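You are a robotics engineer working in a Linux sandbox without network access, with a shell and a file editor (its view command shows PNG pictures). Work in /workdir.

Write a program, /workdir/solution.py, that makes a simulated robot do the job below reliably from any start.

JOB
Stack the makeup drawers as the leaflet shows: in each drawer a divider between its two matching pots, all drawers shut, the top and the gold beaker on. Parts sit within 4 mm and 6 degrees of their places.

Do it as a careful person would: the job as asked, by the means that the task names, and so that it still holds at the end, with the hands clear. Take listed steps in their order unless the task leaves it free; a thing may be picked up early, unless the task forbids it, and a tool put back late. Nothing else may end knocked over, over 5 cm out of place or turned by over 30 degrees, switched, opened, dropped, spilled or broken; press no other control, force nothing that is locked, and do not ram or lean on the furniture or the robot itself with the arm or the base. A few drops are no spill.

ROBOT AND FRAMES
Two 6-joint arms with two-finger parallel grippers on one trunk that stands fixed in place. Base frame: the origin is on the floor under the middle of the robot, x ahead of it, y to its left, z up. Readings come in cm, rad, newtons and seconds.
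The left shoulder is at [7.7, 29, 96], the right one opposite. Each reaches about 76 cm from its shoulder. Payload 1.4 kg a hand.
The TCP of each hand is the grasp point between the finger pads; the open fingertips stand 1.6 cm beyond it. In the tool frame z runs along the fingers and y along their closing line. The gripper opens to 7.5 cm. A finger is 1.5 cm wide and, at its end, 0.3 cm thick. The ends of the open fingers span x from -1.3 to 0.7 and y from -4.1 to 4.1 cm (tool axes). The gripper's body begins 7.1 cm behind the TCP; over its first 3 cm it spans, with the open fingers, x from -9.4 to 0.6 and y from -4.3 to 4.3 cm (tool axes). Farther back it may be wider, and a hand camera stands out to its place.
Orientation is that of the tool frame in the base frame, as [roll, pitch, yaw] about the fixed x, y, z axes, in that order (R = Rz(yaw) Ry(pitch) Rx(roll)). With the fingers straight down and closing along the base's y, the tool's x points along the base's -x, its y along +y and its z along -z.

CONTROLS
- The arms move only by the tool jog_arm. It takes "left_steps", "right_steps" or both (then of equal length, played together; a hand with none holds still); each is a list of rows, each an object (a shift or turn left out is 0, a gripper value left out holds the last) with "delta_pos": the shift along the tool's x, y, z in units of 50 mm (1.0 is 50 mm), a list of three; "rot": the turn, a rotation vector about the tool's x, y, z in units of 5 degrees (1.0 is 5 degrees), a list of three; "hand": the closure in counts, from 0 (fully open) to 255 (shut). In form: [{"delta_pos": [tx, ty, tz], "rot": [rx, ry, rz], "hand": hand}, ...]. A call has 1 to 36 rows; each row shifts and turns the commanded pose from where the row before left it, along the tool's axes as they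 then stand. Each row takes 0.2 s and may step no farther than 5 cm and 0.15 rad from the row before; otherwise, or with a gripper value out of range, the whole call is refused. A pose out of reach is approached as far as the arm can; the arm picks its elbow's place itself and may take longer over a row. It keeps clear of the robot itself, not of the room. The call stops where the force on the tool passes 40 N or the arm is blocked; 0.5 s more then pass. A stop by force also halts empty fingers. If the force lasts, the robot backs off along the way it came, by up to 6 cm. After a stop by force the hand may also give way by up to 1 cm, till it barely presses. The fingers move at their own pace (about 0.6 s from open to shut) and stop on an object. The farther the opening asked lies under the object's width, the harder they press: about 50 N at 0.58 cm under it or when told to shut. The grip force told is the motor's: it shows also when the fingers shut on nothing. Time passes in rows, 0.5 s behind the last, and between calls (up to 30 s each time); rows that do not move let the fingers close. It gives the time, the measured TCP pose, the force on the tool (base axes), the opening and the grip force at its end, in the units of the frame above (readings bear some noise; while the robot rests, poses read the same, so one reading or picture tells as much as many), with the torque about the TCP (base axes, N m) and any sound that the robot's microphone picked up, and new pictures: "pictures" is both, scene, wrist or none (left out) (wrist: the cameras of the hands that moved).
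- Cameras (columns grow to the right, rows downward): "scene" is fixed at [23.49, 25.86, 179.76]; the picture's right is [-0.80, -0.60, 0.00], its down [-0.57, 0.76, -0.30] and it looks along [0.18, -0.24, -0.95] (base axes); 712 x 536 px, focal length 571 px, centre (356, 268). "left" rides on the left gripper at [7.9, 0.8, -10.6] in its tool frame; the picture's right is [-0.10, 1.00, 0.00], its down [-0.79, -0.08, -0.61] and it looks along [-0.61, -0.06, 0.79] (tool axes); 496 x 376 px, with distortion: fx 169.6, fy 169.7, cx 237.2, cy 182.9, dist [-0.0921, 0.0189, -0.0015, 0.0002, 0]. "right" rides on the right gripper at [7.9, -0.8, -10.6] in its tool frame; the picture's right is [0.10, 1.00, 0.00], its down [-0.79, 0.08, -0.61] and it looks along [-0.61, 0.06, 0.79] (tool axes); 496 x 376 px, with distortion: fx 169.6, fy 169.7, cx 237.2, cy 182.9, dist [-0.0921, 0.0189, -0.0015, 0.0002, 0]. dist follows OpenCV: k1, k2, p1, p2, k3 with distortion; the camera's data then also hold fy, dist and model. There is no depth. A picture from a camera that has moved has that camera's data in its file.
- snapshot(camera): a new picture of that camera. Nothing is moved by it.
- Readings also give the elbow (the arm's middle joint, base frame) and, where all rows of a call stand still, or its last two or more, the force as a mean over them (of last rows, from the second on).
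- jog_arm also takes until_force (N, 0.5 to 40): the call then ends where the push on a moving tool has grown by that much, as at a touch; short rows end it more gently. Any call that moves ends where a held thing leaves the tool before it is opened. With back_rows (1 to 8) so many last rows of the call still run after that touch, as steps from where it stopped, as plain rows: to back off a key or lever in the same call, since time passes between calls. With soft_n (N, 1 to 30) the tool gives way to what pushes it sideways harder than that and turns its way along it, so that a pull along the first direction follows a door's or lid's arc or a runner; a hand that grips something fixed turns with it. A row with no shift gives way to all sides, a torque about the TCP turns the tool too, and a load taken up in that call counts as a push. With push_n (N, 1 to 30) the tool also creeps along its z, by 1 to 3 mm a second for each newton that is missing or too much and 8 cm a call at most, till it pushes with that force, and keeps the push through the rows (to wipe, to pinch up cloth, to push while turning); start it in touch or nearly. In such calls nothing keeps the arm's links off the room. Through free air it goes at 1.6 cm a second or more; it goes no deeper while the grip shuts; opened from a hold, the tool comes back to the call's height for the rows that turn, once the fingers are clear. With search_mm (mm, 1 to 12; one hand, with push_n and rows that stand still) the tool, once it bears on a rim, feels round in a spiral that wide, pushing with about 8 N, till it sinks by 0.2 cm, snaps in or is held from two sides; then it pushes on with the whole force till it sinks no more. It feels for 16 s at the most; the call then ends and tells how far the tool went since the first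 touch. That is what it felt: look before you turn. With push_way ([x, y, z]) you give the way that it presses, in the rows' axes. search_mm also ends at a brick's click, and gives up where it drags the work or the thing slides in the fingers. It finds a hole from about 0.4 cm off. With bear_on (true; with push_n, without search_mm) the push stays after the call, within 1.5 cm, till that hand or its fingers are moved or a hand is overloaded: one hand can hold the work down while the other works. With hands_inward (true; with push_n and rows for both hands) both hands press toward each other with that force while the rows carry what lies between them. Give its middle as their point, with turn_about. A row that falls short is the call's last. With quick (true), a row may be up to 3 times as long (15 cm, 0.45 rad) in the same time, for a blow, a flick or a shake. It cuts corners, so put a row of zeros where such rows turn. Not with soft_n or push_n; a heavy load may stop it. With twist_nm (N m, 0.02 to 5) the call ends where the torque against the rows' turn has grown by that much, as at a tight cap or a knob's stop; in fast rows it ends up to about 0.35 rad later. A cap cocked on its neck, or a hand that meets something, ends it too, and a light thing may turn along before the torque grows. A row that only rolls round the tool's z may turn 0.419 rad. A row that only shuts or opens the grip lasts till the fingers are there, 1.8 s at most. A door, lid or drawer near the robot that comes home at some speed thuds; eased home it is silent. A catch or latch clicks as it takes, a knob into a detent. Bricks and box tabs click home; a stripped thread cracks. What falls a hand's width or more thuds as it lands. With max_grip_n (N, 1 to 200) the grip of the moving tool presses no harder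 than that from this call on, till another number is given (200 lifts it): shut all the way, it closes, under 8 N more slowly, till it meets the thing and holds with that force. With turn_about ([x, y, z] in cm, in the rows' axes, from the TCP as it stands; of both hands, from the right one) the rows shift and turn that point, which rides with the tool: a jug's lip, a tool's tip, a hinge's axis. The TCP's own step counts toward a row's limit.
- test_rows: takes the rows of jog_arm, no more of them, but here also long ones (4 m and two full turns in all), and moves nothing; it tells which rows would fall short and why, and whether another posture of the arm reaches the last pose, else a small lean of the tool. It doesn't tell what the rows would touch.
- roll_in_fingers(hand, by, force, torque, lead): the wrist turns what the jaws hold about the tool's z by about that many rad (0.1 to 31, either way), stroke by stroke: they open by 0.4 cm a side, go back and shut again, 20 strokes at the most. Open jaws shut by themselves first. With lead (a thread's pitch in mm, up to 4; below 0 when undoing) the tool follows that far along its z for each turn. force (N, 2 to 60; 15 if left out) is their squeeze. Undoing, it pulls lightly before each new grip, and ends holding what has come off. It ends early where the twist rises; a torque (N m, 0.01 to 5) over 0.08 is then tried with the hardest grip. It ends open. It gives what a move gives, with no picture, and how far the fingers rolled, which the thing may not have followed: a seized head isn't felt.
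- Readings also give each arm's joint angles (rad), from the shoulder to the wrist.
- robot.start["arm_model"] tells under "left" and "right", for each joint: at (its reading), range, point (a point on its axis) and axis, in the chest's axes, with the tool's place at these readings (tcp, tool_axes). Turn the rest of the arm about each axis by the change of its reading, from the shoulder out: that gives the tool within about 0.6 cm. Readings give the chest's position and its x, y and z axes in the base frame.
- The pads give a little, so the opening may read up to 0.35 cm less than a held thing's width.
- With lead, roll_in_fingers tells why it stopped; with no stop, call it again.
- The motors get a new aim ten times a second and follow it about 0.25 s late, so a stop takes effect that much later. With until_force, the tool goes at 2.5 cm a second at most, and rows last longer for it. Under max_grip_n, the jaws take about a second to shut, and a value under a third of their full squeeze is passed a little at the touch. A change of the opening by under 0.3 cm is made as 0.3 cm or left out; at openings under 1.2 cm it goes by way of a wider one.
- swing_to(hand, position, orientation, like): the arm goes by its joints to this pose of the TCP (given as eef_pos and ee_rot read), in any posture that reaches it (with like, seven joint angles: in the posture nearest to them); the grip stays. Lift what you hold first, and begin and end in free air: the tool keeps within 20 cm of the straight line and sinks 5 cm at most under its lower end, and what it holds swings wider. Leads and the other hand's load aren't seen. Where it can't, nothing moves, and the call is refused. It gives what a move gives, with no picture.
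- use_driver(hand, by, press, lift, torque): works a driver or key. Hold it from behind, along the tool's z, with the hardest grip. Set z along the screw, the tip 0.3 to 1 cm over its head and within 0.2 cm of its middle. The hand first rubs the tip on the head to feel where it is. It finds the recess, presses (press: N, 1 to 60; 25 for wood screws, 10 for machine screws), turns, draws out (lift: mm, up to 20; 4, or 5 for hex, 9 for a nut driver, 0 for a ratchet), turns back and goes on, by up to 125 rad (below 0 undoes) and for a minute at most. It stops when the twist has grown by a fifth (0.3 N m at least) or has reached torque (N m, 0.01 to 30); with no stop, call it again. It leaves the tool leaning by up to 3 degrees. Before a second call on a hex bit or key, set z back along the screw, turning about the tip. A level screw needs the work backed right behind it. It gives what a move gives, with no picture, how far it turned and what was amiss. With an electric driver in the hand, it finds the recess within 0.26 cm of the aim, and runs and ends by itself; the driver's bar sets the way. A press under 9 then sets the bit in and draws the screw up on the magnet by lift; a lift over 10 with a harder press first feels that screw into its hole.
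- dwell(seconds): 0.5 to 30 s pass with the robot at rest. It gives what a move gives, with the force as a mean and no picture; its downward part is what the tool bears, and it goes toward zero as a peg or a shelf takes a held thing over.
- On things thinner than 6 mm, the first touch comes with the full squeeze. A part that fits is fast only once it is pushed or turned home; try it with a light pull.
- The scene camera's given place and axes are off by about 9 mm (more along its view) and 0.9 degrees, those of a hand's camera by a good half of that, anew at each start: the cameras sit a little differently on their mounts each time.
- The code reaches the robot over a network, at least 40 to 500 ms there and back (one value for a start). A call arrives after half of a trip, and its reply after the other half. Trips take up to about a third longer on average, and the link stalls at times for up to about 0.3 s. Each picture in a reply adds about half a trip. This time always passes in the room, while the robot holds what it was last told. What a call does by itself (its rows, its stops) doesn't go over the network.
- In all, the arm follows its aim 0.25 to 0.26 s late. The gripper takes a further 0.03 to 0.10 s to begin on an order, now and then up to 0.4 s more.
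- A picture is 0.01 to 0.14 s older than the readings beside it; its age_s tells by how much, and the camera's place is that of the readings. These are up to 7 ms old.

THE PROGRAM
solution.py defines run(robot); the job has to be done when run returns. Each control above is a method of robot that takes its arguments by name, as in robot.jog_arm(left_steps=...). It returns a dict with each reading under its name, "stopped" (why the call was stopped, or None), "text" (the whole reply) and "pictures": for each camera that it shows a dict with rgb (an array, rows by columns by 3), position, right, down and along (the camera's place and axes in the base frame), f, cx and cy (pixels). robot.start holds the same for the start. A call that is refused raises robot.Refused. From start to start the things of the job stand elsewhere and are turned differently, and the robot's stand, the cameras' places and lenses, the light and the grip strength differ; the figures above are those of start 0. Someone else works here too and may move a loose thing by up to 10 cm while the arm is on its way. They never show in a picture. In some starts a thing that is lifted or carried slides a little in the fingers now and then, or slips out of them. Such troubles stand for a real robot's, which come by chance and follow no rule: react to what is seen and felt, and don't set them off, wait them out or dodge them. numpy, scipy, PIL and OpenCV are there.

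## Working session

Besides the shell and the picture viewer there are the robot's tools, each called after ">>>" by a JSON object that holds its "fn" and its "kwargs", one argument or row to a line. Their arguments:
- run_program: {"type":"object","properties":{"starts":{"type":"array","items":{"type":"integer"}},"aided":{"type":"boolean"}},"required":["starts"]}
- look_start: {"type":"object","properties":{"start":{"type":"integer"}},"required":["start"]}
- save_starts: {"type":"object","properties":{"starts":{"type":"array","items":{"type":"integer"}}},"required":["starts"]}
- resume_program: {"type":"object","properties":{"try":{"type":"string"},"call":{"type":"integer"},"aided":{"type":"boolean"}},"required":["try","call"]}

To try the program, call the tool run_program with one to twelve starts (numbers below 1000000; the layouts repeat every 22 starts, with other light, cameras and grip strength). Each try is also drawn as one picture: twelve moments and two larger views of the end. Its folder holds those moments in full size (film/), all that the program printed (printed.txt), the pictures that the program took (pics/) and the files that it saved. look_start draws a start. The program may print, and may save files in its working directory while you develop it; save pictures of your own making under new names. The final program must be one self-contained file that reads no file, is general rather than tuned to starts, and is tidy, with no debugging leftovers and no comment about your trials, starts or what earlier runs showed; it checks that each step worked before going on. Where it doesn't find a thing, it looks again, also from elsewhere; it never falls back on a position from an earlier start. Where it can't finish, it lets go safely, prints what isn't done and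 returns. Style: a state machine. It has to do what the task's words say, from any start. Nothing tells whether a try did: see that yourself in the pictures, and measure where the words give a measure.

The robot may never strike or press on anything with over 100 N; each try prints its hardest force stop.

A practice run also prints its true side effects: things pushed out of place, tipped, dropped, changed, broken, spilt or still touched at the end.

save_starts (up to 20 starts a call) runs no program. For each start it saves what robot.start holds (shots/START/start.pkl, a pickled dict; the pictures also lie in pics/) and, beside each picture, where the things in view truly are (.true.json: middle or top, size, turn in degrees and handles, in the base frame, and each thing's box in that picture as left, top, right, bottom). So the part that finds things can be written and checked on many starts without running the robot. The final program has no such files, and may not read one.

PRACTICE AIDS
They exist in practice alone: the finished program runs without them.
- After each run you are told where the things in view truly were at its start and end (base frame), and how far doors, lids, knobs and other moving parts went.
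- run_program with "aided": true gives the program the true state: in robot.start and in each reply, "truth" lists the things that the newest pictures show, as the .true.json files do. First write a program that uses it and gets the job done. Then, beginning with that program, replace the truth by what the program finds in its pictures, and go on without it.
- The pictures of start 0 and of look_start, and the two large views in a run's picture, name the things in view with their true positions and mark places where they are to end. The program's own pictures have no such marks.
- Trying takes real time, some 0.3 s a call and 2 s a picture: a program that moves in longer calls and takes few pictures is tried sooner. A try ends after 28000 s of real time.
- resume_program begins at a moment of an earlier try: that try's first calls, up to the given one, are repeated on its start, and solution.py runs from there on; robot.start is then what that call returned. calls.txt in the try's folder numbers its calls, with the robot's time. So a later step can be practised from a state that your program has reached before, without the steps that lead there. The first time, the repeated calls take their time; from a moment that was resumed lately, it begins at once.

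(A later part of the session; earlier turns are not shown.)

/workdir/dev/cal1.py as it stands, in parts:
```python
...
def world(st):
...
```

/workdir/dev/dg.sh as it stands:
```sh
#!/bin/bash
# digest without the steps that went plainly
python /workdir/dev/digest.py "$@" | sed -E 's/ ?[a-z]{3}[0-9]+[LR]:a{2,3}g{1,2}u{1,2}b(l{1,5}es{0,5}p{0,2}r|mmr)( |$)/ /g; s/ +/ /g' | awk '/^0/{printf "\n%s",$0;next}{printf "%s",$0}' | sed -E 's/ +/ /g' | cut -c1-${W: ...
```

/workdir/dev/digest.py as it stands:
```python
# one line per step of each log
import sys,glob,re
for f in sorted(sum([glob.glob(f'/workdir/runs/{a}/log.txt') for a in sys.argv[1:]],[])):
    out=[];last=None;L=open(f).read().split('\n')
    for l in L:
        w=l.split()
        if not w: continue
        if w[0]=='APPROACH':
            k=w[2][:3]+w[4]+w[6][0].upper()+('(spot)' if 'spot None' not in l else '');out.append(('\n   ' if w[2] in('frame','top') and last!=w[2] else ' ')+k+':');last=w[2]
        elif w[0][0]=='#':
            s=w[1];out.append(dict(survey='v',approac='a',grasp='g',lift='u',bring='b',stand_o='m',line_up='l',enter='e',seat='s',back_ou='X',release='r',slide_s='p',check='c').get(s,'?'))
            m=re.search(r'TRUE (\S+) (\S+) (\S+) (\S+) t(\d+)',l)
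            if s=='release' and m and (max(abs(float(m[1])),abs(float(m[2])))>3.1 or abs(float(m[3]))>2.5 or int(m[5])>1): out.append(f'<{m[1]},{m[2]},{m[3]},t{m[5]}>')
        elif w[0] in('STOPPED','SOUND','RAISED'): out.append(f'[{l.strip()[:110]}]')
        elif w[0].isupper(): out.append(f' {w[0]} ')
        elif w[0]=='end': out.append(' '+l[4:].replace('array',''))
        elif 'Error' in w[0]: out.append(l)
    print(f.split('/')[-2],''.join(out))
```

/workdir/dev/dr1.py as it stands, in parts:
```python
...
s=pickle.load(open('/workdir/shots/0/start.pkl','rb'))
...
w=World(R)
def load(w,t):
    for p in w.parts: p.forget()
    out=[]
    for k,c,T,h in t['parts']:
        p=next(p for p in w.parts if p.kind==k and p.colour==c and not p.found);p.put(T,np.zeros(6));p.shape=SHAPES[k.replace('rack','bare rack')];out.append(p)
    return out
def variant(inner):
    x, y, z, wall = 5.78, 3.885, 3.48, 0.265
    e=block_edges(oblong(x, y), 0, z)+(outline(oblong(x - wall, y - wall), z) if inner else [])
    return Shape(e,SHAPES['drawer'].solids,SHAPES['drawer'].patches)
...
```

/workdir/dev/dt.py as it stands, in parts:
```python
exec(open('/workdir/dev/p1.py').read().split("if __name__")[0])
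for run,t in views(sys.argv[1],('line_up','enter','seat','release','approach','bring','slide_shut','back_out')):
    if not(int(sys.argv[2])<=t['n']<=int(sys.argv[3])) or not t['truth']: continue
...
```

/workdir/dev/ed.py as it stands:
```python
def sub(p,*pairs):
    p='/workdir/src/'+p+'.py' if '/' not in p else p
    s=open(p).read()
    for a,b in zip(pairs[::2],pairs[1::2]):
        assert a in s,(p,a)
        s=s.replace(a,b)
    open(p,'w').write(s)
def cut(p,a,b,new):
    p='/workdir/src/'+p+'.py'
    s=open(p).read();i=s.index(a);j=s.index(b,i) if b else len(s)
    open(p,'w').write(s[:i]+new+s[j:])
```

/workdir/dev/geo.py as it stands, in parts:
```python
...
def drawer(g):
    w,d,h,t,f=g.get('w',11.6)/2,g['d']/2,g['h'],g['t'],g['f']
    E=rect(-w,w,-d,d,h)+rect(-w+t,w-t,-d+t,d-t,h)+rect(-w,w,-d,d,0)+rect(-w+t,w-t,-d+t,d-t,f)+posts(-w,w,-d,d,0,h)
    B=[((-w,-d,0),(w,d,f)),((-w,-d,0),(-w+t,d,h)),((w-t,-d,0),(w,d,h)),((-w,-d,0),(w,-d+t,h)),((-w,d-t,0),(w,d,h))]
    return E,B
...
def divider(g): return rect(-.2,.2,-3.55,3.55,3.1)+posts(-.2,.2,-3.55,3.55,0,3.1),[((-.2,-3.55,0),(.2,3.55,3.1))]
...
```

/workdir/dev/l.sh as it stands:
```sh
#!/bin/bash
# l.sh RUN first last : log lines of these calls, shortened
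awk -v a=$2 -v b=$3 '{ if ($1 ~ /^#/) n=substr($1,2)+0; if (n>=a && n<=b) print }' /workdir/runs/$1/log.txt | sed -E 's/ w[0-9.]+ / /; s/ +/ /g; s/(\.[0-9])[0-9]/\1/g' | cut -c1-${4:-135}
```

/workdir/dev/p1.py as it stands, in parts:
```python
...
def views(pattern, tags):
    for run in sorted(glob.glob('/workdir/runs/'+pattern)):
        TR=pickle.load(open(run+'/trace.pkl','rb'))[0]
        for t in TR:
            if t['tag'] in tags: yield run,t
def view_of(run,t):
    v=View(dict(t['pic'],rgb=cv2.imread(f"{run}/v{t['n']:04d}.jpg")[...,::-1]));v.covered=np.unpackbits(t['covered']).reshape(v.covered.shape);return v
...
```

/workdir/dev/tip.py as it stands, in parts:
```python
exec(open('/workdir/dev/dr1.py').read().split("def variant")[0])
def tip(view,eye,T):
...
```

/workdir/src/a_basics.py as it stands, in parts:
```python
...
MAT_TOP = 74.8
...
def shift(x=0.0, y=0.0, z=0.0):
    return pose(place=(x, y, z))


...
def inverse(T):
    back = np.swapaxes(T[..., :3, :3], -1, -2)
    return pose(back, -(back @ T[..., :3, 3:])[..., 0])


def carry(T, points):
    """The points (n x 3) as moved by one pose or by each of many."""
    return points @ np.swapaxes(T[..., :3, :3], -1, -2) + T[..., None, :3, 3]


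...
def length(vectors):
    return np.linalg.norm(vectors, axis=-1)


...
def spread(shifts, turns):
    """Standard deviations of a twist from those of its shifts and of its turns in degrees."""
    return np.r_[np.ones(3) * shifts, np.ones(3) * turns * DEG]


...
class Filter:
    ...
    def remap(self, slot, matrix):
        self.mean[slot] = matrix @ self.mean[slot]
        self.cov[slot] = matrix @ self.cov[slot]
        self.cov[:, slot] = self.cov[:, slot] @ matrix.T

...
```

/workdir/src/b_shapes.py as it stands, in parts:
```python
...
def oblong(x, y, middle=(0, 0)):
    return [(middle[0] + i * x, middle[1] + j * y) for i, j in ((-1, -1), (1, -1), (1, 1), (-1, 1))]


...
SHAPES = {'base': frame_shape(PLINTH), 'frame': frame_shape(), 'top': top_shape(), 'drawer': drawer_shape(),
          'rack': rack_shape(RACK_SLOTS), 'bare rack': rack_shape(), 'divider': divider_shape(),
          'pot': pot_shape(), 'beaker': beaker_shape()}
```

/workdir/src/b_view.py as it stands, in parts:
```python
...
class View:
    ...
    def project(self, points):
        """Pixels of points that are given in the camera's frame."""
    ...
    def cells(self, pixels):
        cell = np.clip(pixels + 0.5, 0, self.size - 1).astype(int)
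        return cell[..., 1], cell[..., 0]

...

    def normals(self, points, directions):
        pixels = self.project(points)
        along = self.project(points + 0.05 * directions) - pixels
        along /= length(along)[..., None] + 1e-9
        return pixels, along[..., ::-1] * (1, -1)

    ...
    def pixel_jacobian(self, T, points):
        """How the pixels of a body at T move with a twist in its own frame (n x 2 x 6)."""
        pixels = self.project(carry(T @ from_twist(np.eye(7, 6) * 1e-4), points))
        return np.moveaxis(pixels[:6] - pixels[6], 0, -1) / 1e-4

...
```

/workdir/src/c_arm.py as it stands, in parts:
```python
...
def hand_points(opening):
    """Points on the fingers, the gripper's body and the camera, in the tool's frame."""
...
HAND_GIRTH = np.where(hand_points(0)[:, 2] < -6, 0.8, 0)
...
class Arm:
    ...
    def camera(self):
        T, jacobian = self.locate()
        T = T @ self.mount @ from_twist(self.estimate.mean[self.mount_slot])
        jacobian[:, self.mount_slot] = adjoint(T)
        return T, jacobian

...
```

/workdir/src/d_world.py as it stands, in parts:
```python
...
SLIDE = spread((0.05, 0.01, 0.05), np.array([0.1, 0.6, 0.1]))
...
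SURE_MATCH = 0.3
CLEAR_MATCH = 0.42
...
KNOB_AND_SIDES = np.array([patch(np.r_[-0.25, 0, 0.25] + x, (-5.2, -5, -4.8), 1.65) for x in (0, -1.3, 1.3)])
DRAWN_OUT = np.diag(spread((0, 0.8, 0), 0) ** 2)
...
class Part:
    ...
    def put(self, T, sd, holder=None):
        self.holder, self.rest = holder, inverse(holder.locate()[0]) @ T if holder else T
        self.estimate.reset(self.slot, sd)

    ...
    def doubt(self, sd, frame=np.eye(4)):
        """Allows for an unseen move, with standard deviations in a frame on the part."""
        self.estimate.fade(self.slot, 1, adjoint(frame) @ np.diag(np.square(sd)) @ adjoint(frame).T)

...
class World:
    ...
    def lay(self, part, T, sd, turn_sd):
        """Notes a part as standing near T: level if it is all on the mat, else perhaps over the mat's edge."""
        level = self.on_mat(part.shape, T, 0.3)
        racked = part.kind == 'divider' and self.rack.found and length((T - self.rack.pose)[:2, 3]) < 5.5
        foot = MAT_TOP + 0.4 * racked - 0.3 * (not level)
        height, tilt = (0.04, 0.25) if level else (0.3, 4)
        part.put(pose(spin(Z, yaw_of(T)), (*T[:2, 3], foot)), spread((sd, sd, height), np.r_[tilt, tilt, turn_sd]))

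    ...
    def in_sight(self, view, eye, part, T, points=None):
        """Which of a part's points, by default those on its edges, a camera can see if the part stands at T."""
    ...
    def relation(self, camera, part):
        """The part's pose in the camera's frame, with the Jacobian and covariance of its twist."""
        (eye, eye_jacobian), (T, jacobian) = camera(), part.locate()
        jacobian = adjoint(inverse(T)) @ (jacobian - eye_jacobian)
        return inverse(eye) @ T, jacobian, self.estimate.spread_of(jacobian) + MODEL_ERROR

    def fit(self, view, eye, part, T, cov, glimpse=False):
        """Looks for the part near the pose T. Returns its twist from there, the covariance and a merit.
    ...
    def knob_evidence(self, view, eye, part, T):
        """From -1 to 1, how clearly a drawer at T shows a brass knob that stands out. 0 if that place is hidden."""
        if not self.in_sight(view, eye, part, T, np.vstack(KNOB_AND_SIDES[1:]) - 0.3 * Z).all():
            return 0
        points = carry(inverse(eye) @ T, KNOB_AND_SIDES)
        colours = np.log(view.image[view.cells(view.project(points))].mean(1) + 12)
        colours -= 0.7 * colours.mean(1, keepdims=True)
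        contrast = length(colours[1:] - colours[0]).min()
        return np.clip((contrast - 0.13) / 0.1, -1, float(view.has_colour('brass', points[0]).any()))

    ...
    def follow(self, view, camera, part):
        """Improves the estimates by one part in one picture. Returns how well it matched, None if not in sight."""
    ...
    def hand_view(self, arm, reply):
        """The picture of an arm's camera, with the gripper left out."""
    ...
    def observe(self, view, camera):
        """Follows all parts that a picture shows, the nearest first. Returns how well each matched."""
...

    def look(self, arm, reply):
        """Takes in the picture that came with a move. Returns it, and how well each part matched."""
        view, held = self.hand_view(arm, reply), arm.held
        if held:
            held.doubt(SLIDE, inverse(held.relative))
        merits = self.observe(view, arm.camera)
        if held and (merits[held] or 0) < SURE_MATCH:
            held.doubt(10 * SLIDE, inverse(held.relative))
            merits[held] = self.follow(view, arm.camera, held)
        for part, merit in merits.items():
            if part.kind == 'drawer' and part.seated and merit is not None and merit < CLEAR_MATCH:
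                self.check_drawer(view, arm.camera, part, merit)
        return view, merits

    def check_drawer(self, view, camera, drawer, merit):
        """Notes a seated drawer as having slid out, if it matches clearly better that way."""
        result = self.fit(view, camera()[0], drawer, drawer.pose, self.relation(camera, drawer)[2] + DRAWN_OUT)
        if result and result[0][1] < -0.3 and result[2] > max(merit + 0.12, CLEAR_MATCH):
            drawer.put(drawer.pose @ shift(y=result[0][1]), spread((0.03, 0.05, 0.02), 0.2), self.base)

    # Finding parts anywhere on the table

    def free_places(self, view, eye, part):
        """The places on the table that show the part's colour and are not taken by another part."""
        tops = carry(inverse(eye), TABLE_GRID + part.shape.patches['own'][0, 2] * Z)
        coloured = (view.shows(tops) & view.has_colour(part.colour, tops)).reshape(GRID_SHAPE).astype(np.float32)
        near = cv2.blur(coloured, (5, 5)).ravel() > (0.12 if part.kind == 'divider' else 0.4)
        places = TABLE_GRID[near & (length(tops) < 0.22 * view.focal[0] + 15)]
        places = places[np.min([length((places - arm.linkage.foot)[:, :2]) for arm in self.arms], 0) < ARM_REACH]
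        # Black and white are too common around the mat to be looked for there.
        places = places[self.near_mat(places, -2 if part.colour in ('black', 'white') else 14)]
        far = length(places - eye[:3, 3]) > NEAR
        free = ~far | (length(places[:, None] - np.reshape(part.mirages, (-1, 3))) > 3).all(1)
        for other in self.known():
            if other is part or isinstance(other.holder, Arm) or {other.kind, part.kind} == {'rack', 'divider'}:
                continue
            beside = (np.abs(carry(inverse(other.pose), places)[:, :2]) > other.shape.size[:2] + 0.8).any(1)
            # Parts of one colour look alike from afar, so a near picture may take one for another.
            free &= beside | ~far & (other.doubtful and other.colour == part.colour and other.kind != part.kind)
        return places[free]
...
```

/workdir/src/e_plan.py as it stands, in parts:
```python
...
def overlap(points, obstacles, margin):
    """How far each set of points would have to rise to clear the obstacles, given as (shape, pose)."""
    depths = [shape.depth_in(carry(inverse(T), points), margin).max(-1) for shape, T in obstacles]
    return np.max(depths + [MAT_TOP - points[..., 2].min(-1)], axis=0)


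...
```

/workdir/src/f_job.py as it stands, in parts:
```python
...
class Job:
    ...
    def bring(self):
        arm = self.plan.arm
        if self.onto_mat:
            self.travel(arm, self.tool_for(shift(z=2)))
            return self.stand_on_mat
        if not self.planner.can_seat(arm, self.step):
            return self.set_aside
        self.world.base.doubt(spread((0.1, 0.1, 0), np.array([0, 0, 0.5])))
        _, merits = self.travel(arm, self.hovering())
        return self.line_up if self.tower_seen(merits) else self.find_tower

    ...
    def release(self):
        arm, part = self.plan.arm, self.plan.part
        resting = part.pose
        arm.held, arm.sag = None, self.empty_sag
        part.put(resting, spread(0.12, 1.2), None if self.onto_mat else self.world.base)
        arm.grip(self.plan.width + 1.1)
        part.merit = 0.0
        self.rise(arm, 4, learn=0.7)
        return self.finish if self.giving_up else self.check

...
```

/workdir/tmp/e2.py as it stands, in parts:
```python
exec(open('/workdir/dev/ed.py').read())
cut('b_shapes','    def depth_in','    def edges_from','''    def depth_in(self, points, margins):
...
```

```bash
cd /workdir; python dev/show.py 015_start127 189 190 190,40,300,200 z2; cp tmp/s.png tmp/s1.png; python dev/show.py 019_start120 135 136 137 190,40,300,200 z2; python -c "
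import cv2,numpy as np
a,b=cv2.imread('tmp/s1.png'),cv2.imread('tmp/s.png');cv2.imwrite('tmp/s.png',np.hstack([a[:320,:440],b[:320,:660]]))"; dev/l.sh 015_start127 188 191;dev/l.sh 019_start120 135 138
```

```text
 #188 bring r Fz1 off0.1 P@g 1.1 3.3 63.6/0.5 -0.1 -1.5 hand -0.8 0.2 -1.4/-0.2 0.4 0.2 TRUE 0.9 3.1 63.7 178 t0 | dr54 di*55 fr29
 #189 line_up r Fz1 off0.2 P@g -0.8 -2.8 41.9/-3.8 0.0 0.0 TRUE -0.6 -2.7 41.7 180 t4 | dr54 fr27 di*53
 #190 line_up r Fz-0 off0.0 P@g 0.7 -1.8 40.0/-4.0 -0.3 -0.0 TRUE 0.6 -1.9 39.7 180 t5 | dr53 fr27 di*53
 #191 enter r Fz1 off-0.0 P@g -0.1 1.2 19.2/-0.2 -0.1 -0.0 TRUE 0.1 0.2 19.7 180 t1 | dr54 fr29 di*50
 #135 lift r Fz-2 off-0.8 P@g -106.8 214.1 -32.7/-0.5 -0.6 89.9 hand -0.8 0.2 -3.6/0.1 0.3 -0.0 TRUE -107.1 213.9 -29.3 90 t0 | di*43
 #136 bring r Fz0 off-0.4 P@g 0.2 -1.6 63.0/-0.1 -0.0 -0.0 hand -0.8 0.3 -3.6/0.3 0.3 0.0 TRUE 0.1 -0.0 65.7 0 t0 | dr53 di*34
 #137 line_up r Fz-1 off-0.5 P@g -1.5 -1.5 41.3/-5.2 0.1 0.1 TRUE -1.8 1.0 43.7 0 t4 | dr54 di*48
 #138 line_up r Fz0 off0.0 P@g -1.2 -0.7 42.7/-3.7 -0.2 -0.1 TRUE -0.9 0.0 44.7 0 t3 | dr58 di*53
```

View /workdir/tmp/s.png

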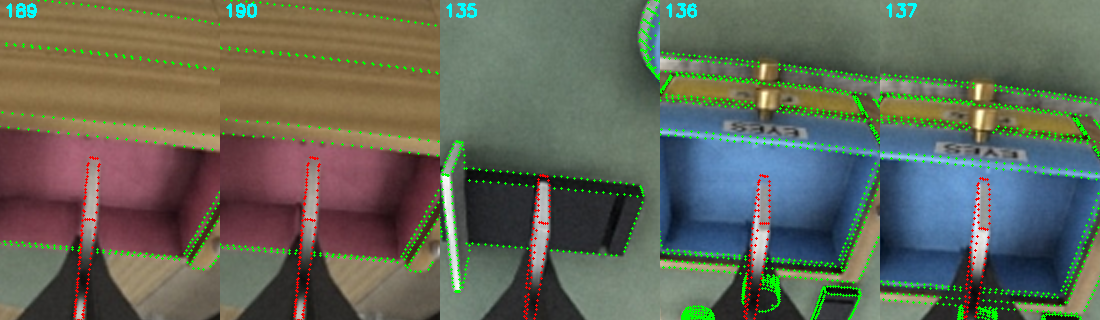

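```bash
cd /workdir; python - <<'E'
exec(open('/workdir/dev/ed.py').read())
cut('d_world',"    def look(self, arm, reply):","    # Finding parts anywhere",'''    def look(self, arm, reply):
        """Takes in the picture that came with a move. Returns it, and how well each part matched."""
        view, held = self.hand_view(arm, reply), arm.held
        if held:
            held.doubt(SLIDE, inverse(held.relative))
        if held and held.kind == 'divider':
            self.check_divider(view, arm.camera()[0], held)
        merits = self.observe(view, arm.camera)
        if held and held.kind != 'divider' and (merits[held] or 0) < SURE_MATCH:
            held.doubt(10 * SLIDE, inverse(held.relative))
            merits[held] = self.follow(view, arm.camera, held)
        for part, merit in merits.items():
            if part.kind == 'drawer' and part.seated and merit is not None and merit < CLEAR_MATCH:
                self.check_drawer(view, arm.camera, part, merit)
        return view, merits

    def check_divider(self, view, eye, divider):
        """A held divider is seen edge-on. Notes it as having slid, if its near end stops short or runs on."""
        relative = inverse(eye) @ divider.pose
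        tip, drops = np.sign(inverse(relative)[1, 3]) * 3.58 * Y, np.arange(-1.3, 1.5, 0.03)
        tints = view.tints(carry(relative, tip - np.outer(drops, Z)))
        change = length(tints - np.median(tints[:10], axis=0))
        contrast = change[np.argmax(change > 0.1):][:12].max()
        drop = drops[np.argmax(change > contrast / 2)]
        if contrast > 0.22 and abs(drop) > 0.3 and self.in_sight(view, eye, divider, divider.pose, [tip] - 0.3 * Z):
            slopes = view.pixel_jacobian(relative, tip[None])[0, :, 1:3]
            slopes = slopes[:, 1] @ slopes
            weights = slopes * np.square([0.1, 0.35])
            divider.rest = divider.rest @ shift(0, *-drop * slopes[1] * weights / (weights @ slopes))

    def check_drawer(self, view, camera, drawer, merit):
        """Notes a seated drawer as having slid, if a picture from above matches clearly better that way."""
        eye, T = camera()[0], drawer.pose
        if (eye - T)[2, 3] > 0.75 * length((eye - T)[:3, 3]):
            result = self.fit(view, eye, drawer, T, self.relation(camera, drawer)[2] + DRAWN_OUT)
            if result and abs(result[0][1]) > 0.3 and result[2] > max(merit + 0.12, CLEAR_MATCH):
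                drawer.put(T @ shift(y=result[0][1]), spread((0.03, 0.05, 0.02), 0.2), self.base)

''')
sub('d_world',"""        points = carry(inverse(eye) @ T, KNOB_AND_SIDES)
        colours = np.log(view.image[view.cells(view.project(points))].mean(1) + 12)
        colours -= 0.7 * colours.mean(1, keepdims=True)
        contrast = length(colours[1:] - colours[0]).min()
""","""        points = carry(inverse(eye) @ T, KNOB_AND_SIDES)
        knob, *sides = (view.tints(group).mean(0) for group in points)
        contrast = length(sides - knob).min()
""",
"""        racked = part.kind == 'divider' and self.rack.found and length((T - self.rack.pose)[:2, 3]) < 5.5
""","""        racked = self.rack.found and (np.abs((inverse(self.rack.pose) @ T)[:2, 3]) < (5, 1.5)).all()
""","foot = MAT_TOP + 0.4 * racked - 0.3","foot = MAT_TOP + 0.4 * (racked and part.kind == 'divider') - 0.3")
sub('b_view',"""    def normals(self, points, directions):""",'''    def tints(self, points):
        """The colours at these points, on a scale on which brightness counts little."""
        pixels = self.project(points).astype(np.float32)
        light = np.log(cv2.remap(self.image, pixels[None], None, cv2.INTER_LINEAR)[0] + 12)
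        return light - 0.7 * light.mean(1, keepdims=True)

    def normals(self, points, directions):''')
sub('f_job',"""        part.put(resting, spread(0.12, 1.2), None if self.onto_mat else self.world.base)
""","""        if self.onto_mat:
            self.world.lay(part, resting, 0.3, 2)
        else:
            part.put(resting, spread(0.12, 1.2), self.world.base)
""")
E
python - <<'E'
exec(open('/workdir/dev/dr1.py').read().split("def variant")[0])
for pat in ('019*','015*'):
  for run,t in views(pat,('lift','bring','line_up','enter','back_out','seat','stand_on_mat')):
    H=[i for i,p in enumerate(t['parts']) if p[3] and p[0]=='divider']
    if not H: continue
    P=load(w,t);p=P[H[0]];a=p.pose;w.check_divider(view_of(run,t),t['eye'],p);d=(inverse(a)@p.pose)[1:3,3]
    if length(d)>0.001: print(run[-12:].replace('_start',':'),t['n'],t['tag'][:2],d.round(2),end=' | ')
E
```

```text
019:120 135 li [0.05 0.37] | 019:120 136 br [0.08 0.54] | 019:120 137 li [0.05 0.35] | 019:120 138 li [0.04 0.28] | 019:143 211 li [0.02 0.54] | 019:143 212 li [0.02 0.57] | 019:143 213 li [0.02 0.54] | 019:143 215 ba [0.02 0.54] | 019:143 216 li [0.02 0.48] | 019:143 217 li [0.02 0.54] | 019:143 218 li [0.02 0.54] | 019:143 219 en [0.02 0.57] | 019:143 221 li [0.04 0.86] | 019:143 222 li [0.04 0.8 ] | 019:143 223 en [0.04 0.86] | 019:143 224 ba [0.04 0.89] | 019:143 225 li [0.03 0.83] | 019:143 238 br [0.05 0.4 ] | 019:143 239 li [0.04 0.37] | 019:143 261 en [0.08 0.61] | 019:143 262 se [0.09 0.74] | 019:143 263 se [0.08 0.66] | 019:143 264 se [0.07 0.59] | 
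```

```bash
cd /workdir; for r in 140 143; do grep -B6 -A6 -m1 "^RECOVER" runs/019_start$r/log.txt | sed -E 's/ w[0-9.]+ / /; s/ +/ /g' | cut -c1-130; done; W=700 dev/dg.sh '019*' | head -14
```

```text
APPROACH blue pot at 7 cm right at [ 45.52 -16.9 74.78] yaw -107 grip [0.68 0. 2.61] tilt 19 cost 0.5 spot None
 #146 approac r Fz1 off0.2 T@g -2.3 -1.7 55.1/-0.0 -0.0 0.0 | po*64
 #147 approac r Fz1 off0.3 T@g -1.6 -1.3 34.7/-0.1 -0.1 0.0 | po*62
 #148 grasp r Fz6 off1.2 T@g -1.7 -0.3 10.6/-0.3 1.1 0.0 | po*57
 #149 grasp r Fz7 off1.4 T@g -2.3 -0.4 10.0/-0.3 1.4 -0.2 | po*57
 #150 grasp r Fz8 off1.5 T@g -2.7 0.0 9.9/-0.2 1.4 0.1 | po*58
RECOVER 
 #151 recover r Fz-1 off-0.6 P@g 101.5 45.3 -67.3/-0.0 0.1 -18.3 TRUE 101.2 45.7 -66.3 -1 t0 | po*63
APPROACH blue pot at 7 cm right at [ 45.54 -16.91 74.78] yaw -77 grip [0.68 0. 2.61] tilt 19 cost 0.7 spot None
 #152 approac r Fz-1 off-0.4 T@g -0.3 2.6 49.5/0.3 -0.5 -0.1 | po*63
 #153 approac r Fz1 off0.2 T@g -1.7 -0.9 31.7/0.0 -0.0 0.2 | po*63
 #154 grasp r Fz1 off0.1 T@g 0.3 -1.0 -2.1/-0.4 -0.0 -0.1 | po*57
 #156 lift r Fz-2 off-0.6 P@g 102.8 41.7 -31.4/-0.6 -0.1 11.4 hand -2.6 -0.1 -3.5/0.0 0.3 0.0 TRUE 103.1 41.7 -30.3 -0 t0 | po*61
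APPROACH blue pot at 7 cm right at [45.84 -5.26 74.79] yaw -105 grip [0.68 0. 2.61] tilt 19 cost 0.4 spot None
 #146 approac r Fz-0 off0.5 T@g 1.8 0.6 54.5/0.1 0.0 -0.3 | po*65
 #147 approac r Fz1 off0.5 T@g -1.7 -0.6 34.0/-0.2 0.2 0.1 | po*65
 #148 grasp r Fz3 off1.3 T@g -2.0 -1.0 8.1/-0.5 0.7 0.1 | po*59
 #149 grasp r Fz6 off1.4 T@g -3.1 -0.3 7.6/-0.2 1.3 0.5 | po*58
 #150 grasp r Fz5 off1.4 T@g -3.1 -0.3 7.6/-0.2 1.4 0.2 | po*59
RECOVER 
 #151 recover r Fz-2 off-0.4 P@g 92.1 52.5 -67.3/-0.3 0.1 -0.8 TRUE 92.8 51.9 -66.3 12 t0 | po*64
APPROACH blue pot at 7 cm right at [45.84 -5.28 74.78] yaw -75 grip [0.68 0. 2.61] tilt 19 cost 0.6 spot None
 #152 approac r Fz-0 off0.3 T@g 0.8 -0.9 50.5/-0.4 -0.5 -0.1 | po*66 fr31
 #153 approac r Fz0 off0.5 T@g -0.7 -0.1 33.0/0.2 0.2 0.1 | po*65
 #154 grasp r Fz-0 off0.5 T@g 0.5 0.0 -1.6/0.2 -0.2 -0.0 | po*59
 #156 lift r Fz-2 off-0.5 P@g 92.0 54.9 -32.5/0.4 -0.0 28.7 hand -3.0 0.0 -1.8/-0.0 -0.2 0.0 TRUE 91.1 56.9 -31.3 13 t0 | po*62

019_start120 vvvvvvvv div2R:aagublleXllesr pot2R:aaggublessssssr dra6L(spot):aaagggubmmr fra10L:aaagubllllllller FINISH cpu 105 site (([ 43.5, -12. ]), 180)
019_start126 vvvvvvvv fra6L:aagubllllller pot7R:aagublessssssr FINISH cpu 94 site (([39., 0.]), 0)
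019_start133 vvvvvvvv div11R:aagubleXleXlesr FINISH cpu 90 site (([43.5, -6. ]), -90)
019_start134 vvvvvvvv bas0R(spot):aaguubmmr pot7R:aagublesssssssr FINISH cpu 103 site (([43.5, -2. ]), -90)
019_start136 vvvvvvvv FINISH cpu 90 site (([43.5, -2. ]), -105)
019_start137 vvvvvvvv bas0L(spot):aaguubmmr bas0R:aaggguubmmr pot11R:aaagublessssssr FINISH cpu 96 site (([42., 0.]), -105)
019_start138 vvvvvvvv bas0R:aagubmmrc dra2L:aagub FIND_TOWER ??leXlleXleXleXlleX SET_ASIDE bmmr dra2L:aagub FIND_TOWER ??lleXllleXleXleXlleX SET_ASIDE bmmr dra2L:aagub FIND_TOWER ??lleXllleXllleXlleXleX SET_ASIDE bmmr dra2L:aagub FIND_TOWER ??lleXleXlleXlleXleX SET_ASIDE bmmr GIVE_UP FINISH cpu 69 site (([42., -2.]), -90)
019_start139 vvvvvvvv div7R:aagggubllesr pot7R:aagublessssssssssssssr fra10L:aagu SET_ASIDE bmmr fra10L:aagubllllller pot11R:aagubllessssssr top15L:aa FINISH cpu 104 site (([30., -6.]), -90)
019_start140 vvvvvvvv bas0L(spot):aaguubmmr pot7R:aaggg RECOVER ? top15L:aaaagublllller FINISH cpu 96 site (([40.5, -4. ]), -90)
019_start141 vvvvvvvv dra2L:aagub FIND_TOWER ????llespr dra6L:aagub FIND_TOWER ???? SET_ASIDE bmmr dra6L:aagub FIND_TOWER ???? SET_ASIDE bmmr dra6L:aagub FIND_TOWER ??? SET_ASIDE bmmr dra6L:aagub FIND_TOWER ??? SET_ASIDE bmmr GIVE_UP FINISH cpu 65 site (([45., -2.]), -105)
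019_start142 vvvvvvvv dra6L(spot):aagubmmr pot7R:a DRAWER_OUT agublessr<0.2,-4.0,0.7,t0> dra6R:aagpr bea16R:aaaagubllleXlleXlller FINISH cpu 95 site (([ 43.5, -10. ]), 180)
019_start143 vvvvvvvv fra6L:aagublleXlllller pot7R:aaggg RECOVER ? pot7R:aagublesssssssssssr div11L:aaagubleXllleXllleXlleXleX SET_ASIDE bmmr div11L:aagubllllleXllllleXlllllesss DRAWER_OUT X DRAWER_OUT l DRAWER_OUT l DRAWER_OUT llleXlllllesssX SET_ASIDE b[RAISED something is in the way] RECOVER ? SET_ASIDE [RAISED something is in the way] RECOVER ? SET_ASIDE LET_GO [STOPPED stopped in row 4 (left hand): the force on the tool changed by as much as was asked; the commanded pos][RAISED stopped in row 4 (left hand): the force]? FINISH cpu 115 site (([43.5, 8. ]), -105)
```

```bash
cd /workdir; python dev/show.py 019_start140 147 149 154; cp tmp/s.png tmp/s1.png; python dev/show.py 019_start143 147 149 154; python -c "
import cv2,numpy as np
a,b=cv2.imread('tmp/s1.png'),cv2.imread('tmp/s.png');cv2.imwrite('tmp/s.png',np.vstack([a[:376],b[:376]]))"
python - <<'E'
exec(open('/workdir/dev/dr1.py').read().split("def variant")[0])
for r,n in(('019_start140',149),('019_start143',149)):
  for run,t in views(r,('grasp',)):
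    if t['n']!=n: continue
    tool=t['eye']@inverse(w.arms[1].mount)
    for k,c,T,h in t['parts']:
        if length(T[:2,3]-tool[:2,3])<17 and k not in('pot',):
            S=SHAPES[k];P=carry(inverse(tool)@T,S.points);P=P[P[:,2]<-3]
            if len(P):
                q=P[np.argsort(np.hypot(np.clip(np.abs(P[:,0]+0)-9,0,9),P[:,1]))[:2]];print(r,k,c,T[:3,3].round(1),'nearest in tool',q.round(1).tolist())
E
```

```text
019_start140 frame wood [41.  -3.9 80.7] nearest in tool [[-7.4, 1.4, -3.1], [-7.5, 1.4, -3.4]]
019_start140 drawer blue [40.7 -3.9 81.2] nearest in tool [[-8.5, 2.4, -3.1], [-8.9, 2.5, -3.3]]
019_start143 frame wood [44.   7.7 80.7] nearest in tool [[-8.0, 0.5, -3.1], [-8.4, 0.5, -3.2]]
```

View /workdir/tmp/s.png

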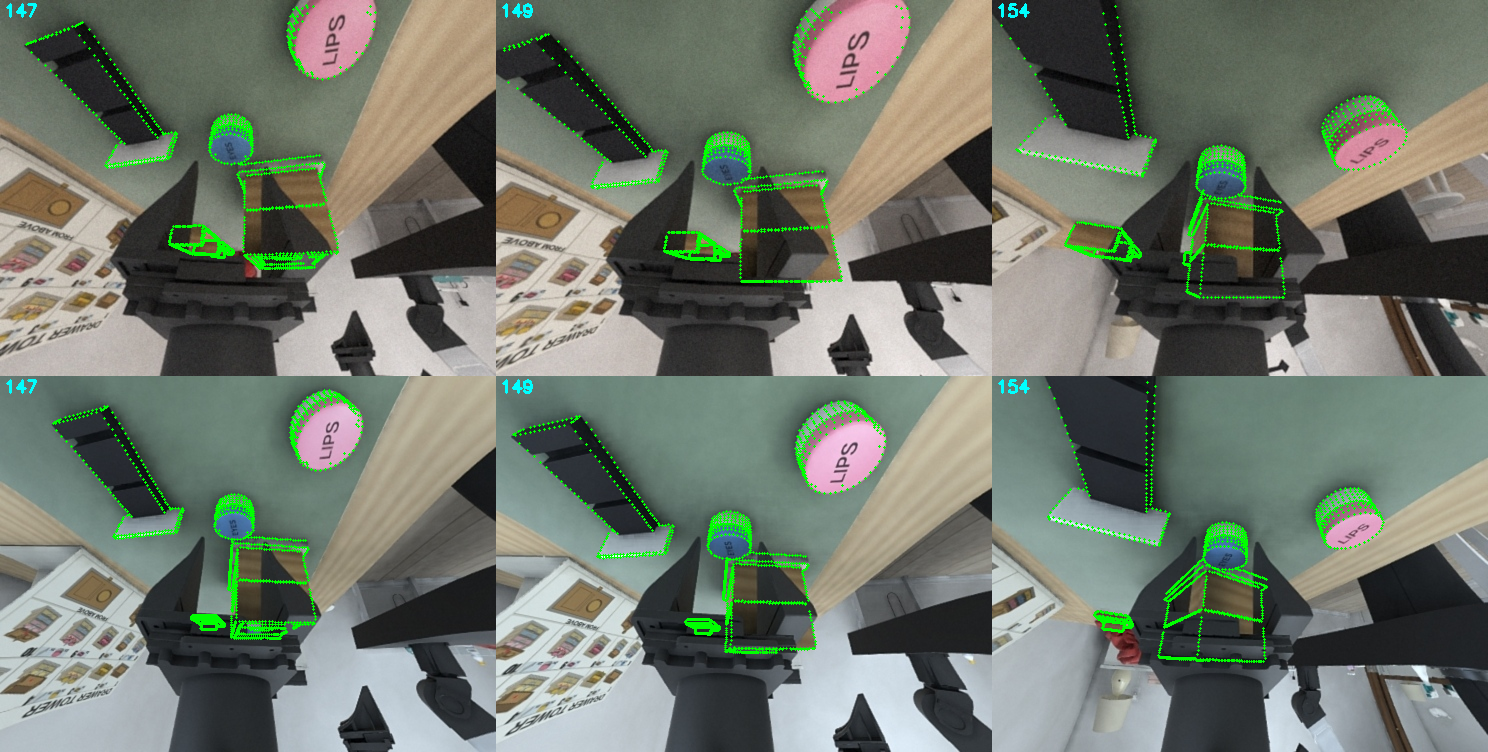

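```bash
cd /workdir; python - <<'E'
exec(open('/workdir/dev/dr1.py').read().split("def variant")[0])
for r,ns in(('019_start140',(150,154)),('019_start143',(150,154))):
  for run,t in views(r,('grasp',)):
    if t['n'] not in ns: continue
    tool=t['eye']@inverse(w.arms[1].mount)
    for k,c,T,h in t['parts']:
        if k=='frame' and T[2,3]>78:
            C=np.array([(x,y,4.6) for x,y in oblong(7.07,4.235)]+[(-6.5,-1.47,5.45),(6.5,-1.47,5.45)])
            P=carry(inverse(tool)@T,C);print(r,t['n'],P[np.abs(P[:,0])<14].round(1).tolist())
            pts=carry(tool,hand_points(5.4));print('  overlap',[round(float(overlap(pts,[(SHAPES[k],T)],HAND_GIRTH+m)),2) for m in(0,.15,.5,1)])
E
```

```text
019_start140 150 [[-5.4, 9.5, -5.3], [-7.9, 1.4, -4.4], [-7.0, 7.0, -5.6]]
  overlap [-1.77, -1.77, -1.75, -1.74]
019_start140 154 [[-10.2, 6.5, -4.9], [-8.6, -1.8, -5.6], [-10.5, 3.7, -5.8]]
  overlap [-0.58, -0.48, -0.48, -0.38]
019_start143 150 [[-8.0, 9.0, -3.4], [-8.1, 0.5, -3.5], [-8.9, 6.3, -4.0]]
  overlap [-2.61, -2.61, -2.61, -2.22]
019_start143 154 [[-12.2, 5.3, -3.1], [-8.4, -2.1, -4.5], [-11.7, 2.6, -4.2]]
  overlap [-1.74, -1.74, -1.74, -1.74]
```

```bash
cd /workdir; python - <<'E'
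import pickle,numpy as np
np.set_printoptions(precision=2,suppress=True)
for r in('140','143'):
    TR,C=pickle.load(open(f'/workdir/runs/019_start{r}/trace.pkl','rb'))
    for n,name,k,rep in C:
        if n in(147,148,149,150,153,154): print(r,n,np.array(rep['right_eef_pos']),np.array(rep['right_contact_force']),np.array(rep['right_ft_torque']),np.array(rep['right_joint angles']),np.array(rep['right_elbow']))
        if n==150: print(rep['text'][:300])
E
```

```text
140 147 [ 46.1  -15.91  80.78] [-0.6  0.1  1.2] [-0.01 -0.01 -0.01] [ 0.33  0.64  0.    1.67  0.63  1.33 -0.95] [ 22.8 -24.3 117.2]
140 148 [ 46.15 -15.87  78.31] [-1.2 -0.6  6.2] [0.41 0.07 0.11] [ 0.32  0.69  0.    1.7   0.54  1.31 -0.96] [ 23.81 -24.1  116.39]
140 149 [ 46.14 -15.69  78.27] [ 0.5 -1.8  6.8] [0.68 0.19 0.18] [ 0.32  0.69  0.    1.7   0.53  1.31 -0.96] [ 23.81 -24.1  116.39]
140 150 [ 46.19 -15.65  78.24] [-3.7 -2.8  8.1] [0.64 0.1  0.16] [ 0.32  0.69  0.    1.7   0.54  1.3  -0.96] [ 23.81 -24.1  116.39]
t: 516.6
left_eef_pos: [21.08, 37.31, 95.98]
left_ee_rot: [-3.107, 0.157, -2.655]
left_contact_force: [0.3, -0.7, -1.4]
left_ft_torque: [0.01, -0.01, 0.01]
left_width: 1.35
left_gripper_force: 0.2
left_joint angles: [-0.487, -0.384, 0.0, 2.199, 1.169, 1.536, 0.002]
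left_elbow: [-0.98, 26.29, 120.5]

140 153 [ 46.2  -15.93  80.47] [-0.4  0.1  1.3] [-0.01  0.02  0.  ] [ 0.32  0.71  0.    1.54  0.85  1.27 -1.52] [ 24.31 -23.98 115.98]
140 154 [ 46.25 -16.11  77.07] [0.5 0.3 1.2] [ 0.    0.03 -0.04] [ 0.31  0.78  0.    1.58  0.76  1.27 -1.51] [ 25.62 -23.6  114.79]
143 147 [45.2  -5.   81.13] [1.1 0.1 0.8] [-0.04  0.04  0.  ] [ 0.52  0.74  0.    1.49  0.62  1.28 -0.71] [ 23.11 -20.1  115.48]
143 148 [45.21 -5.02 78.52] [-0.9 -2.1  3.1] [ 0.39 -0.02  0.2 ] [ 0.52  0.78  0.    1.53  0.54  1.27 -0.71] [ 23.91 -19.79 114.8 ]
143 149 [45.28 -4.95 78.46] [ 0.2 -0.2  5.9] [0.36 0.1  0.06] [ 0.52  0.78  0.    1.54  0.52  1.26 -0.72] [ 23.91 -19.79 114.8 ]
143 150 [45.26 -4.92 78.46] [-0.9 -1.8  5.4] [0.47 0.08 0.13] [ 0.52  0.78  0.    1.54  0.52  1.26 -0.72] [ 23.91 -19.79 114.8 ]
t: 539.9
left_eef_pos: [19.44, 36.54, 96.28]
left_ee_rot: [3.136, 0.194, -2.693]
left_contact_force: [-0.6, -1.1, 0.3]
left_ft_torque: [0.02, 0.02, 0.04]
left_width: 1.34
left_gripper_force: 0.0
left_joint angles: [-0.447, -0.494, 0.0, 2.248, 1.196, 1.578, 0.003]
left_elbow: [-3.5, 25.5, 119.19]
rig
143 153 [45.49 -5.36 80.99] [-0.1  0.6  0.4] [-0.06  0.01  0.  ] [ 0.51  0.81  0.    1.37  0.84  1.19 -1.27] [ 24.4  -19.71 114.3 ]
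143 154 [45.52 -5.4  77.54] [ 1.9  0.4 -0.2] [0.   0.03 0.  ] [ 0.51  0.86  0.    1.41  0.74  1.2  -1.27] [ 25.32 -19.2  113.08]
```

```bash
cd /workdir; awk '/APPROACH blue pot/{c++} c>=1' runs/019_start139/log.txt | grep -E "APPROACH|seat|enter|release" | head -26 | sed -E 's/ w[0-9.]+ / /; s/ +/ /g' | cut -c1-120; sed -n '/#157 /,/#172 /p' runs/019_start143/log.txt | sed -E 's/ w[0-9.]+ / /; s/ +/ /g' | cut -c1-110
```

```text
APPROACH blue pot at 7 cm right at [ 27.68 -35.14 74.81] yaw 167 grip [0.58 0. 2.71] tilt 10 cost 0.3 spot None
 #128 enter r Fz0 off0.2 P@g 0.3 -1.4 22.3/-0.0 0.2 0.3 TRUE 0.8 -2.0 23.7 103 t2 | dr56 po*62
 #129 seat r Fz-1 off0.2 P@g 1.4 -0.9 6.1/0.3 0.8 0.3 TRUE 1.8 -1.0 6.7 103 t2 | dr52 po*62
 #130 seat r Fz-2 off0.0 P@g 3.9 -1.9 4.0/-0.3 -0.2 -0.1 TRUE 3.8 -2.0 4.7 102 t0 | dr54 po*70
 #131 seat r Fz-1 off0.0 P@g 0.1 1.3 4.4/0.2 0.2 -0.0 TRUE -0.2 1.0 5.7 102 t1 | dr56 po*63
 #132 seat r Fz-0 off-0.0 P@g 0.4 -0.3 3.8/0.1 0.1 -0.0 TRUE -0.2 -1.0 4.7 102 t0 | dr55 po*63
 #133 seat r Fz2 off0.3 P@g -1.5 -0.3 0.4/-0.1 0.2 0.1 TRUE -1.2 0.0 1.7 102 t1 | dr54 po*59 fr34
 #134 seat r Fz-1 off-0.7 P@g 0.7 -0.5 1.9/-0.1 -0.3 0.1 TRUE 0.8 -1.0 2.7 102 t0 | dr55 po*64
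 #135 seat r Fz-1 off-0.5 P@g -0.4 0.4 5.3/0.2 0.3 0.0 TRUE -0.2 0.0 5.7 102 t1 | dr55 po*52
 #136 seat r Fz2 off0.3 P@g -1.4 1.2 0.6/0.1 -0.0 -0.0 TRUE -1.2 1.0 1.7 102 t1 | dr55 po*62 fr34
 #137 seat r Fz-3 off-0.5 P@g 0.8 -2.1 2.4/-0.8 -0.4 0.0 TRUE 0.8 -2.0 2.7 102 t1 | dr53 po*63 fr33
 #138 seat r Fz-1 off-0.2 P@g -2.3 1.5 6.7/0.2 0.6 0.1 TRUE -2.2 1.0 6.7 102 t1 | dr56 po*57 fr34
 #139 seat r Fz0 off0.0 P@g 1.9 -0.2 1.6/-0.1 -0.5 -0.1 TRUE 1.8 -1.0 2.7 102 t0 | dr55 po*65
 #140 seat r Fz-2 off-0.5 P@g -0.5 1.4 4.4/0.1 0.1 0.0 TRUE -1.2 1.0 4.7 102 t1 | dr54 po*59 fr34
 #141 seat r Fz-1 off-0.1 P@g 0.4 -0.4 5.4/0.1 -0.0 0.1 TRUE -0.2 -1.0 5.7 102 t0 | dr54 po*53 fr33
 #142 seat r Fz1 off0.3 P@g -0.4 0.2 0.9/0.2 -0.0 -0.0 TRUE -1.2 0.0 1.7 102 t1 | dr58 po*57
 #144 release r Fz-1 off-0.5 P@g -0.3 0.4 0.7/0.3 -0.6 -0.1 TRUE -1.2 0.0 0.7 102 t0 | dr58 po*59
APPROACH blue pot at 7 cm right at [ 34.15 -20.24 74.78] yaw -168 grip [0.58 0. 2.71] tilt 10 cost 0.3 spot None
 #153 enter r Fz0 off0.0 P@g -0.0 -0.6 19.1/-0.3 0.0 -0.0 TRUE 0.2 0.0 19.7 -11 t3 | dr47 po*50
 #154 seat r Fz1 off0.0 P@g -0.0 -0.7 2.9/-0.3 0.6 -0.0 TRUE 0.2 0.0 3.7 -11 t3 | dr43 po*51
 #155 seat r Fz2 off0.2 P@g 1.3 -0.1 1.1/-0.0 0.4 -0.2 TRUE 1.2 0.0 1.7 -11 t2 | dr45 po*52
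 #157 release r Fz-2 off-0.4 P@g 1.4 -0.0 0.7/-0.0 -0.5 -0.1 TRUE 1.2 0.0 0.7 -11 t0 | dr50 po*59
APPROACH wood frame at 10 cm left at [20.05 14.8 74.59] yaw -70 grip [-0.7 3.95 3.42] tilt 10 cost 0.1 spot None
 #168 release l Fz-1 off-0.2 P@g 10.5 -2.9 2.3/0.1 -0.1 0.4 | fr*65 fr55
APPROACH wood frame at 10 cm left at [34.05 14.71 75.03] yaw 0 grip [-0.7 3.95 3.42] tilt 10 cost 0.1 spot None
 #181 enter l Fz3 off0.7 P@g -0.3 -0.0 -0.5/-0.1 0.2 -0.1 TRUE 0.0 0.0 0.0 0 t0 | fr*59 fr45
 #157 bring r Fz1 off0.4 P@g -0.4 -0.3 60.0/0.0 -0.8 0.8 hand -3.0 -0.0 -1.8/-0.0 0.2 0.0 TRUE -0.7 -1.0 61.7 
 #158 line_up r Fz0 off-0.2 P@g -0.4 -1.0 42.4/-0.1 -0.3 0.2 TRUE -0.7 -1.0 43.7 -16 t1 | po*63 dr36
 #159 enter r Fz1 off0.2 P@g 2.2 -1.5 17.2/-0.0 0.5 0.0 TRUE 2.5 -1.2 18.7 -16 t1 | dr36 po*55
 #160 seat r Fz2 off0.3 P@g 0.1 0.9 4.8/0.2 0.3 -0.1 TRUE 0.1 0.2 5.7 -16 t0 | dr32 po*55
 #161 seat r Fz0 off0.3 P@g 0.6 -1.1 4.1/-0.3 0.4 0.1 TRUE 0.3 -0.7 5.7 -16 t0 | po*58
 #162 seat r Fz-0 off0.2 P@g 1.8 -1.0 2.6/-0.3 -0.3 0.1 TRUE 1.5 -1.5 3.7 -16 t0 | 
 #163 seat r Fz-1 off-0.2 P@g 0.2 -0.3 4.9/-0.0 3.4 0.2 TRUE 0.3 -0.7 5.7 -16 t0 | po*59
 #164 seat r Fz2 off0.6 P@g 1.4 0.8 0.8/0.2 0.3 -0.2 TRUE 1.0 0.5 1.7 -16 t3 | po35
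 #165 seat r Fz1 off0.1 P@g 1.0 -1.4 1.6/-0.0 -0.2 0.1 TRUE 0.6 -1.7 2.7 -16 t4 | 
 #166 seat r Fz-0 off0.0 P@g 0.9 -2.1 2.3/-0.3 -0.0 0.0 TRUE -0.4 -2.0 3.7 -16 t4 | 
 #167 seat r Fz-0 off0.2 P@g 1.4 0.7 4.7/-0.3 -3.8 0.1 TRUE 0.1 0.2 5.7 -16 t4 | po*62
 #168 seat r Fz1 off-0.4 P@g -1.5 0.1 4.7/-0.2 0.3 -0.0 TRUE -0.9 -0.0 5.7 -16 t0 | po*46
 #169 seat r Fz-0 off-0.3 P@g 0.6 0.6 4.2/0.1 -0.2 -0.2 TRUE 1.0 0.5 5.7 -16 t0 | dr32 po*52
 #170 seat r Fz2 off0.5 P@g -0.6 0.3 0.1/0.1 0.3 -0.0 TRUE 0.1 0.2 1.7 -16 t0 | 
 #172 release r Fz1 off-0.4 P@g -0.6 0.5 -0.4/0.0 -0.6 0.0 TRUE -0.9 -0.0 0.7 -16 t0 | dr44 po*55
```

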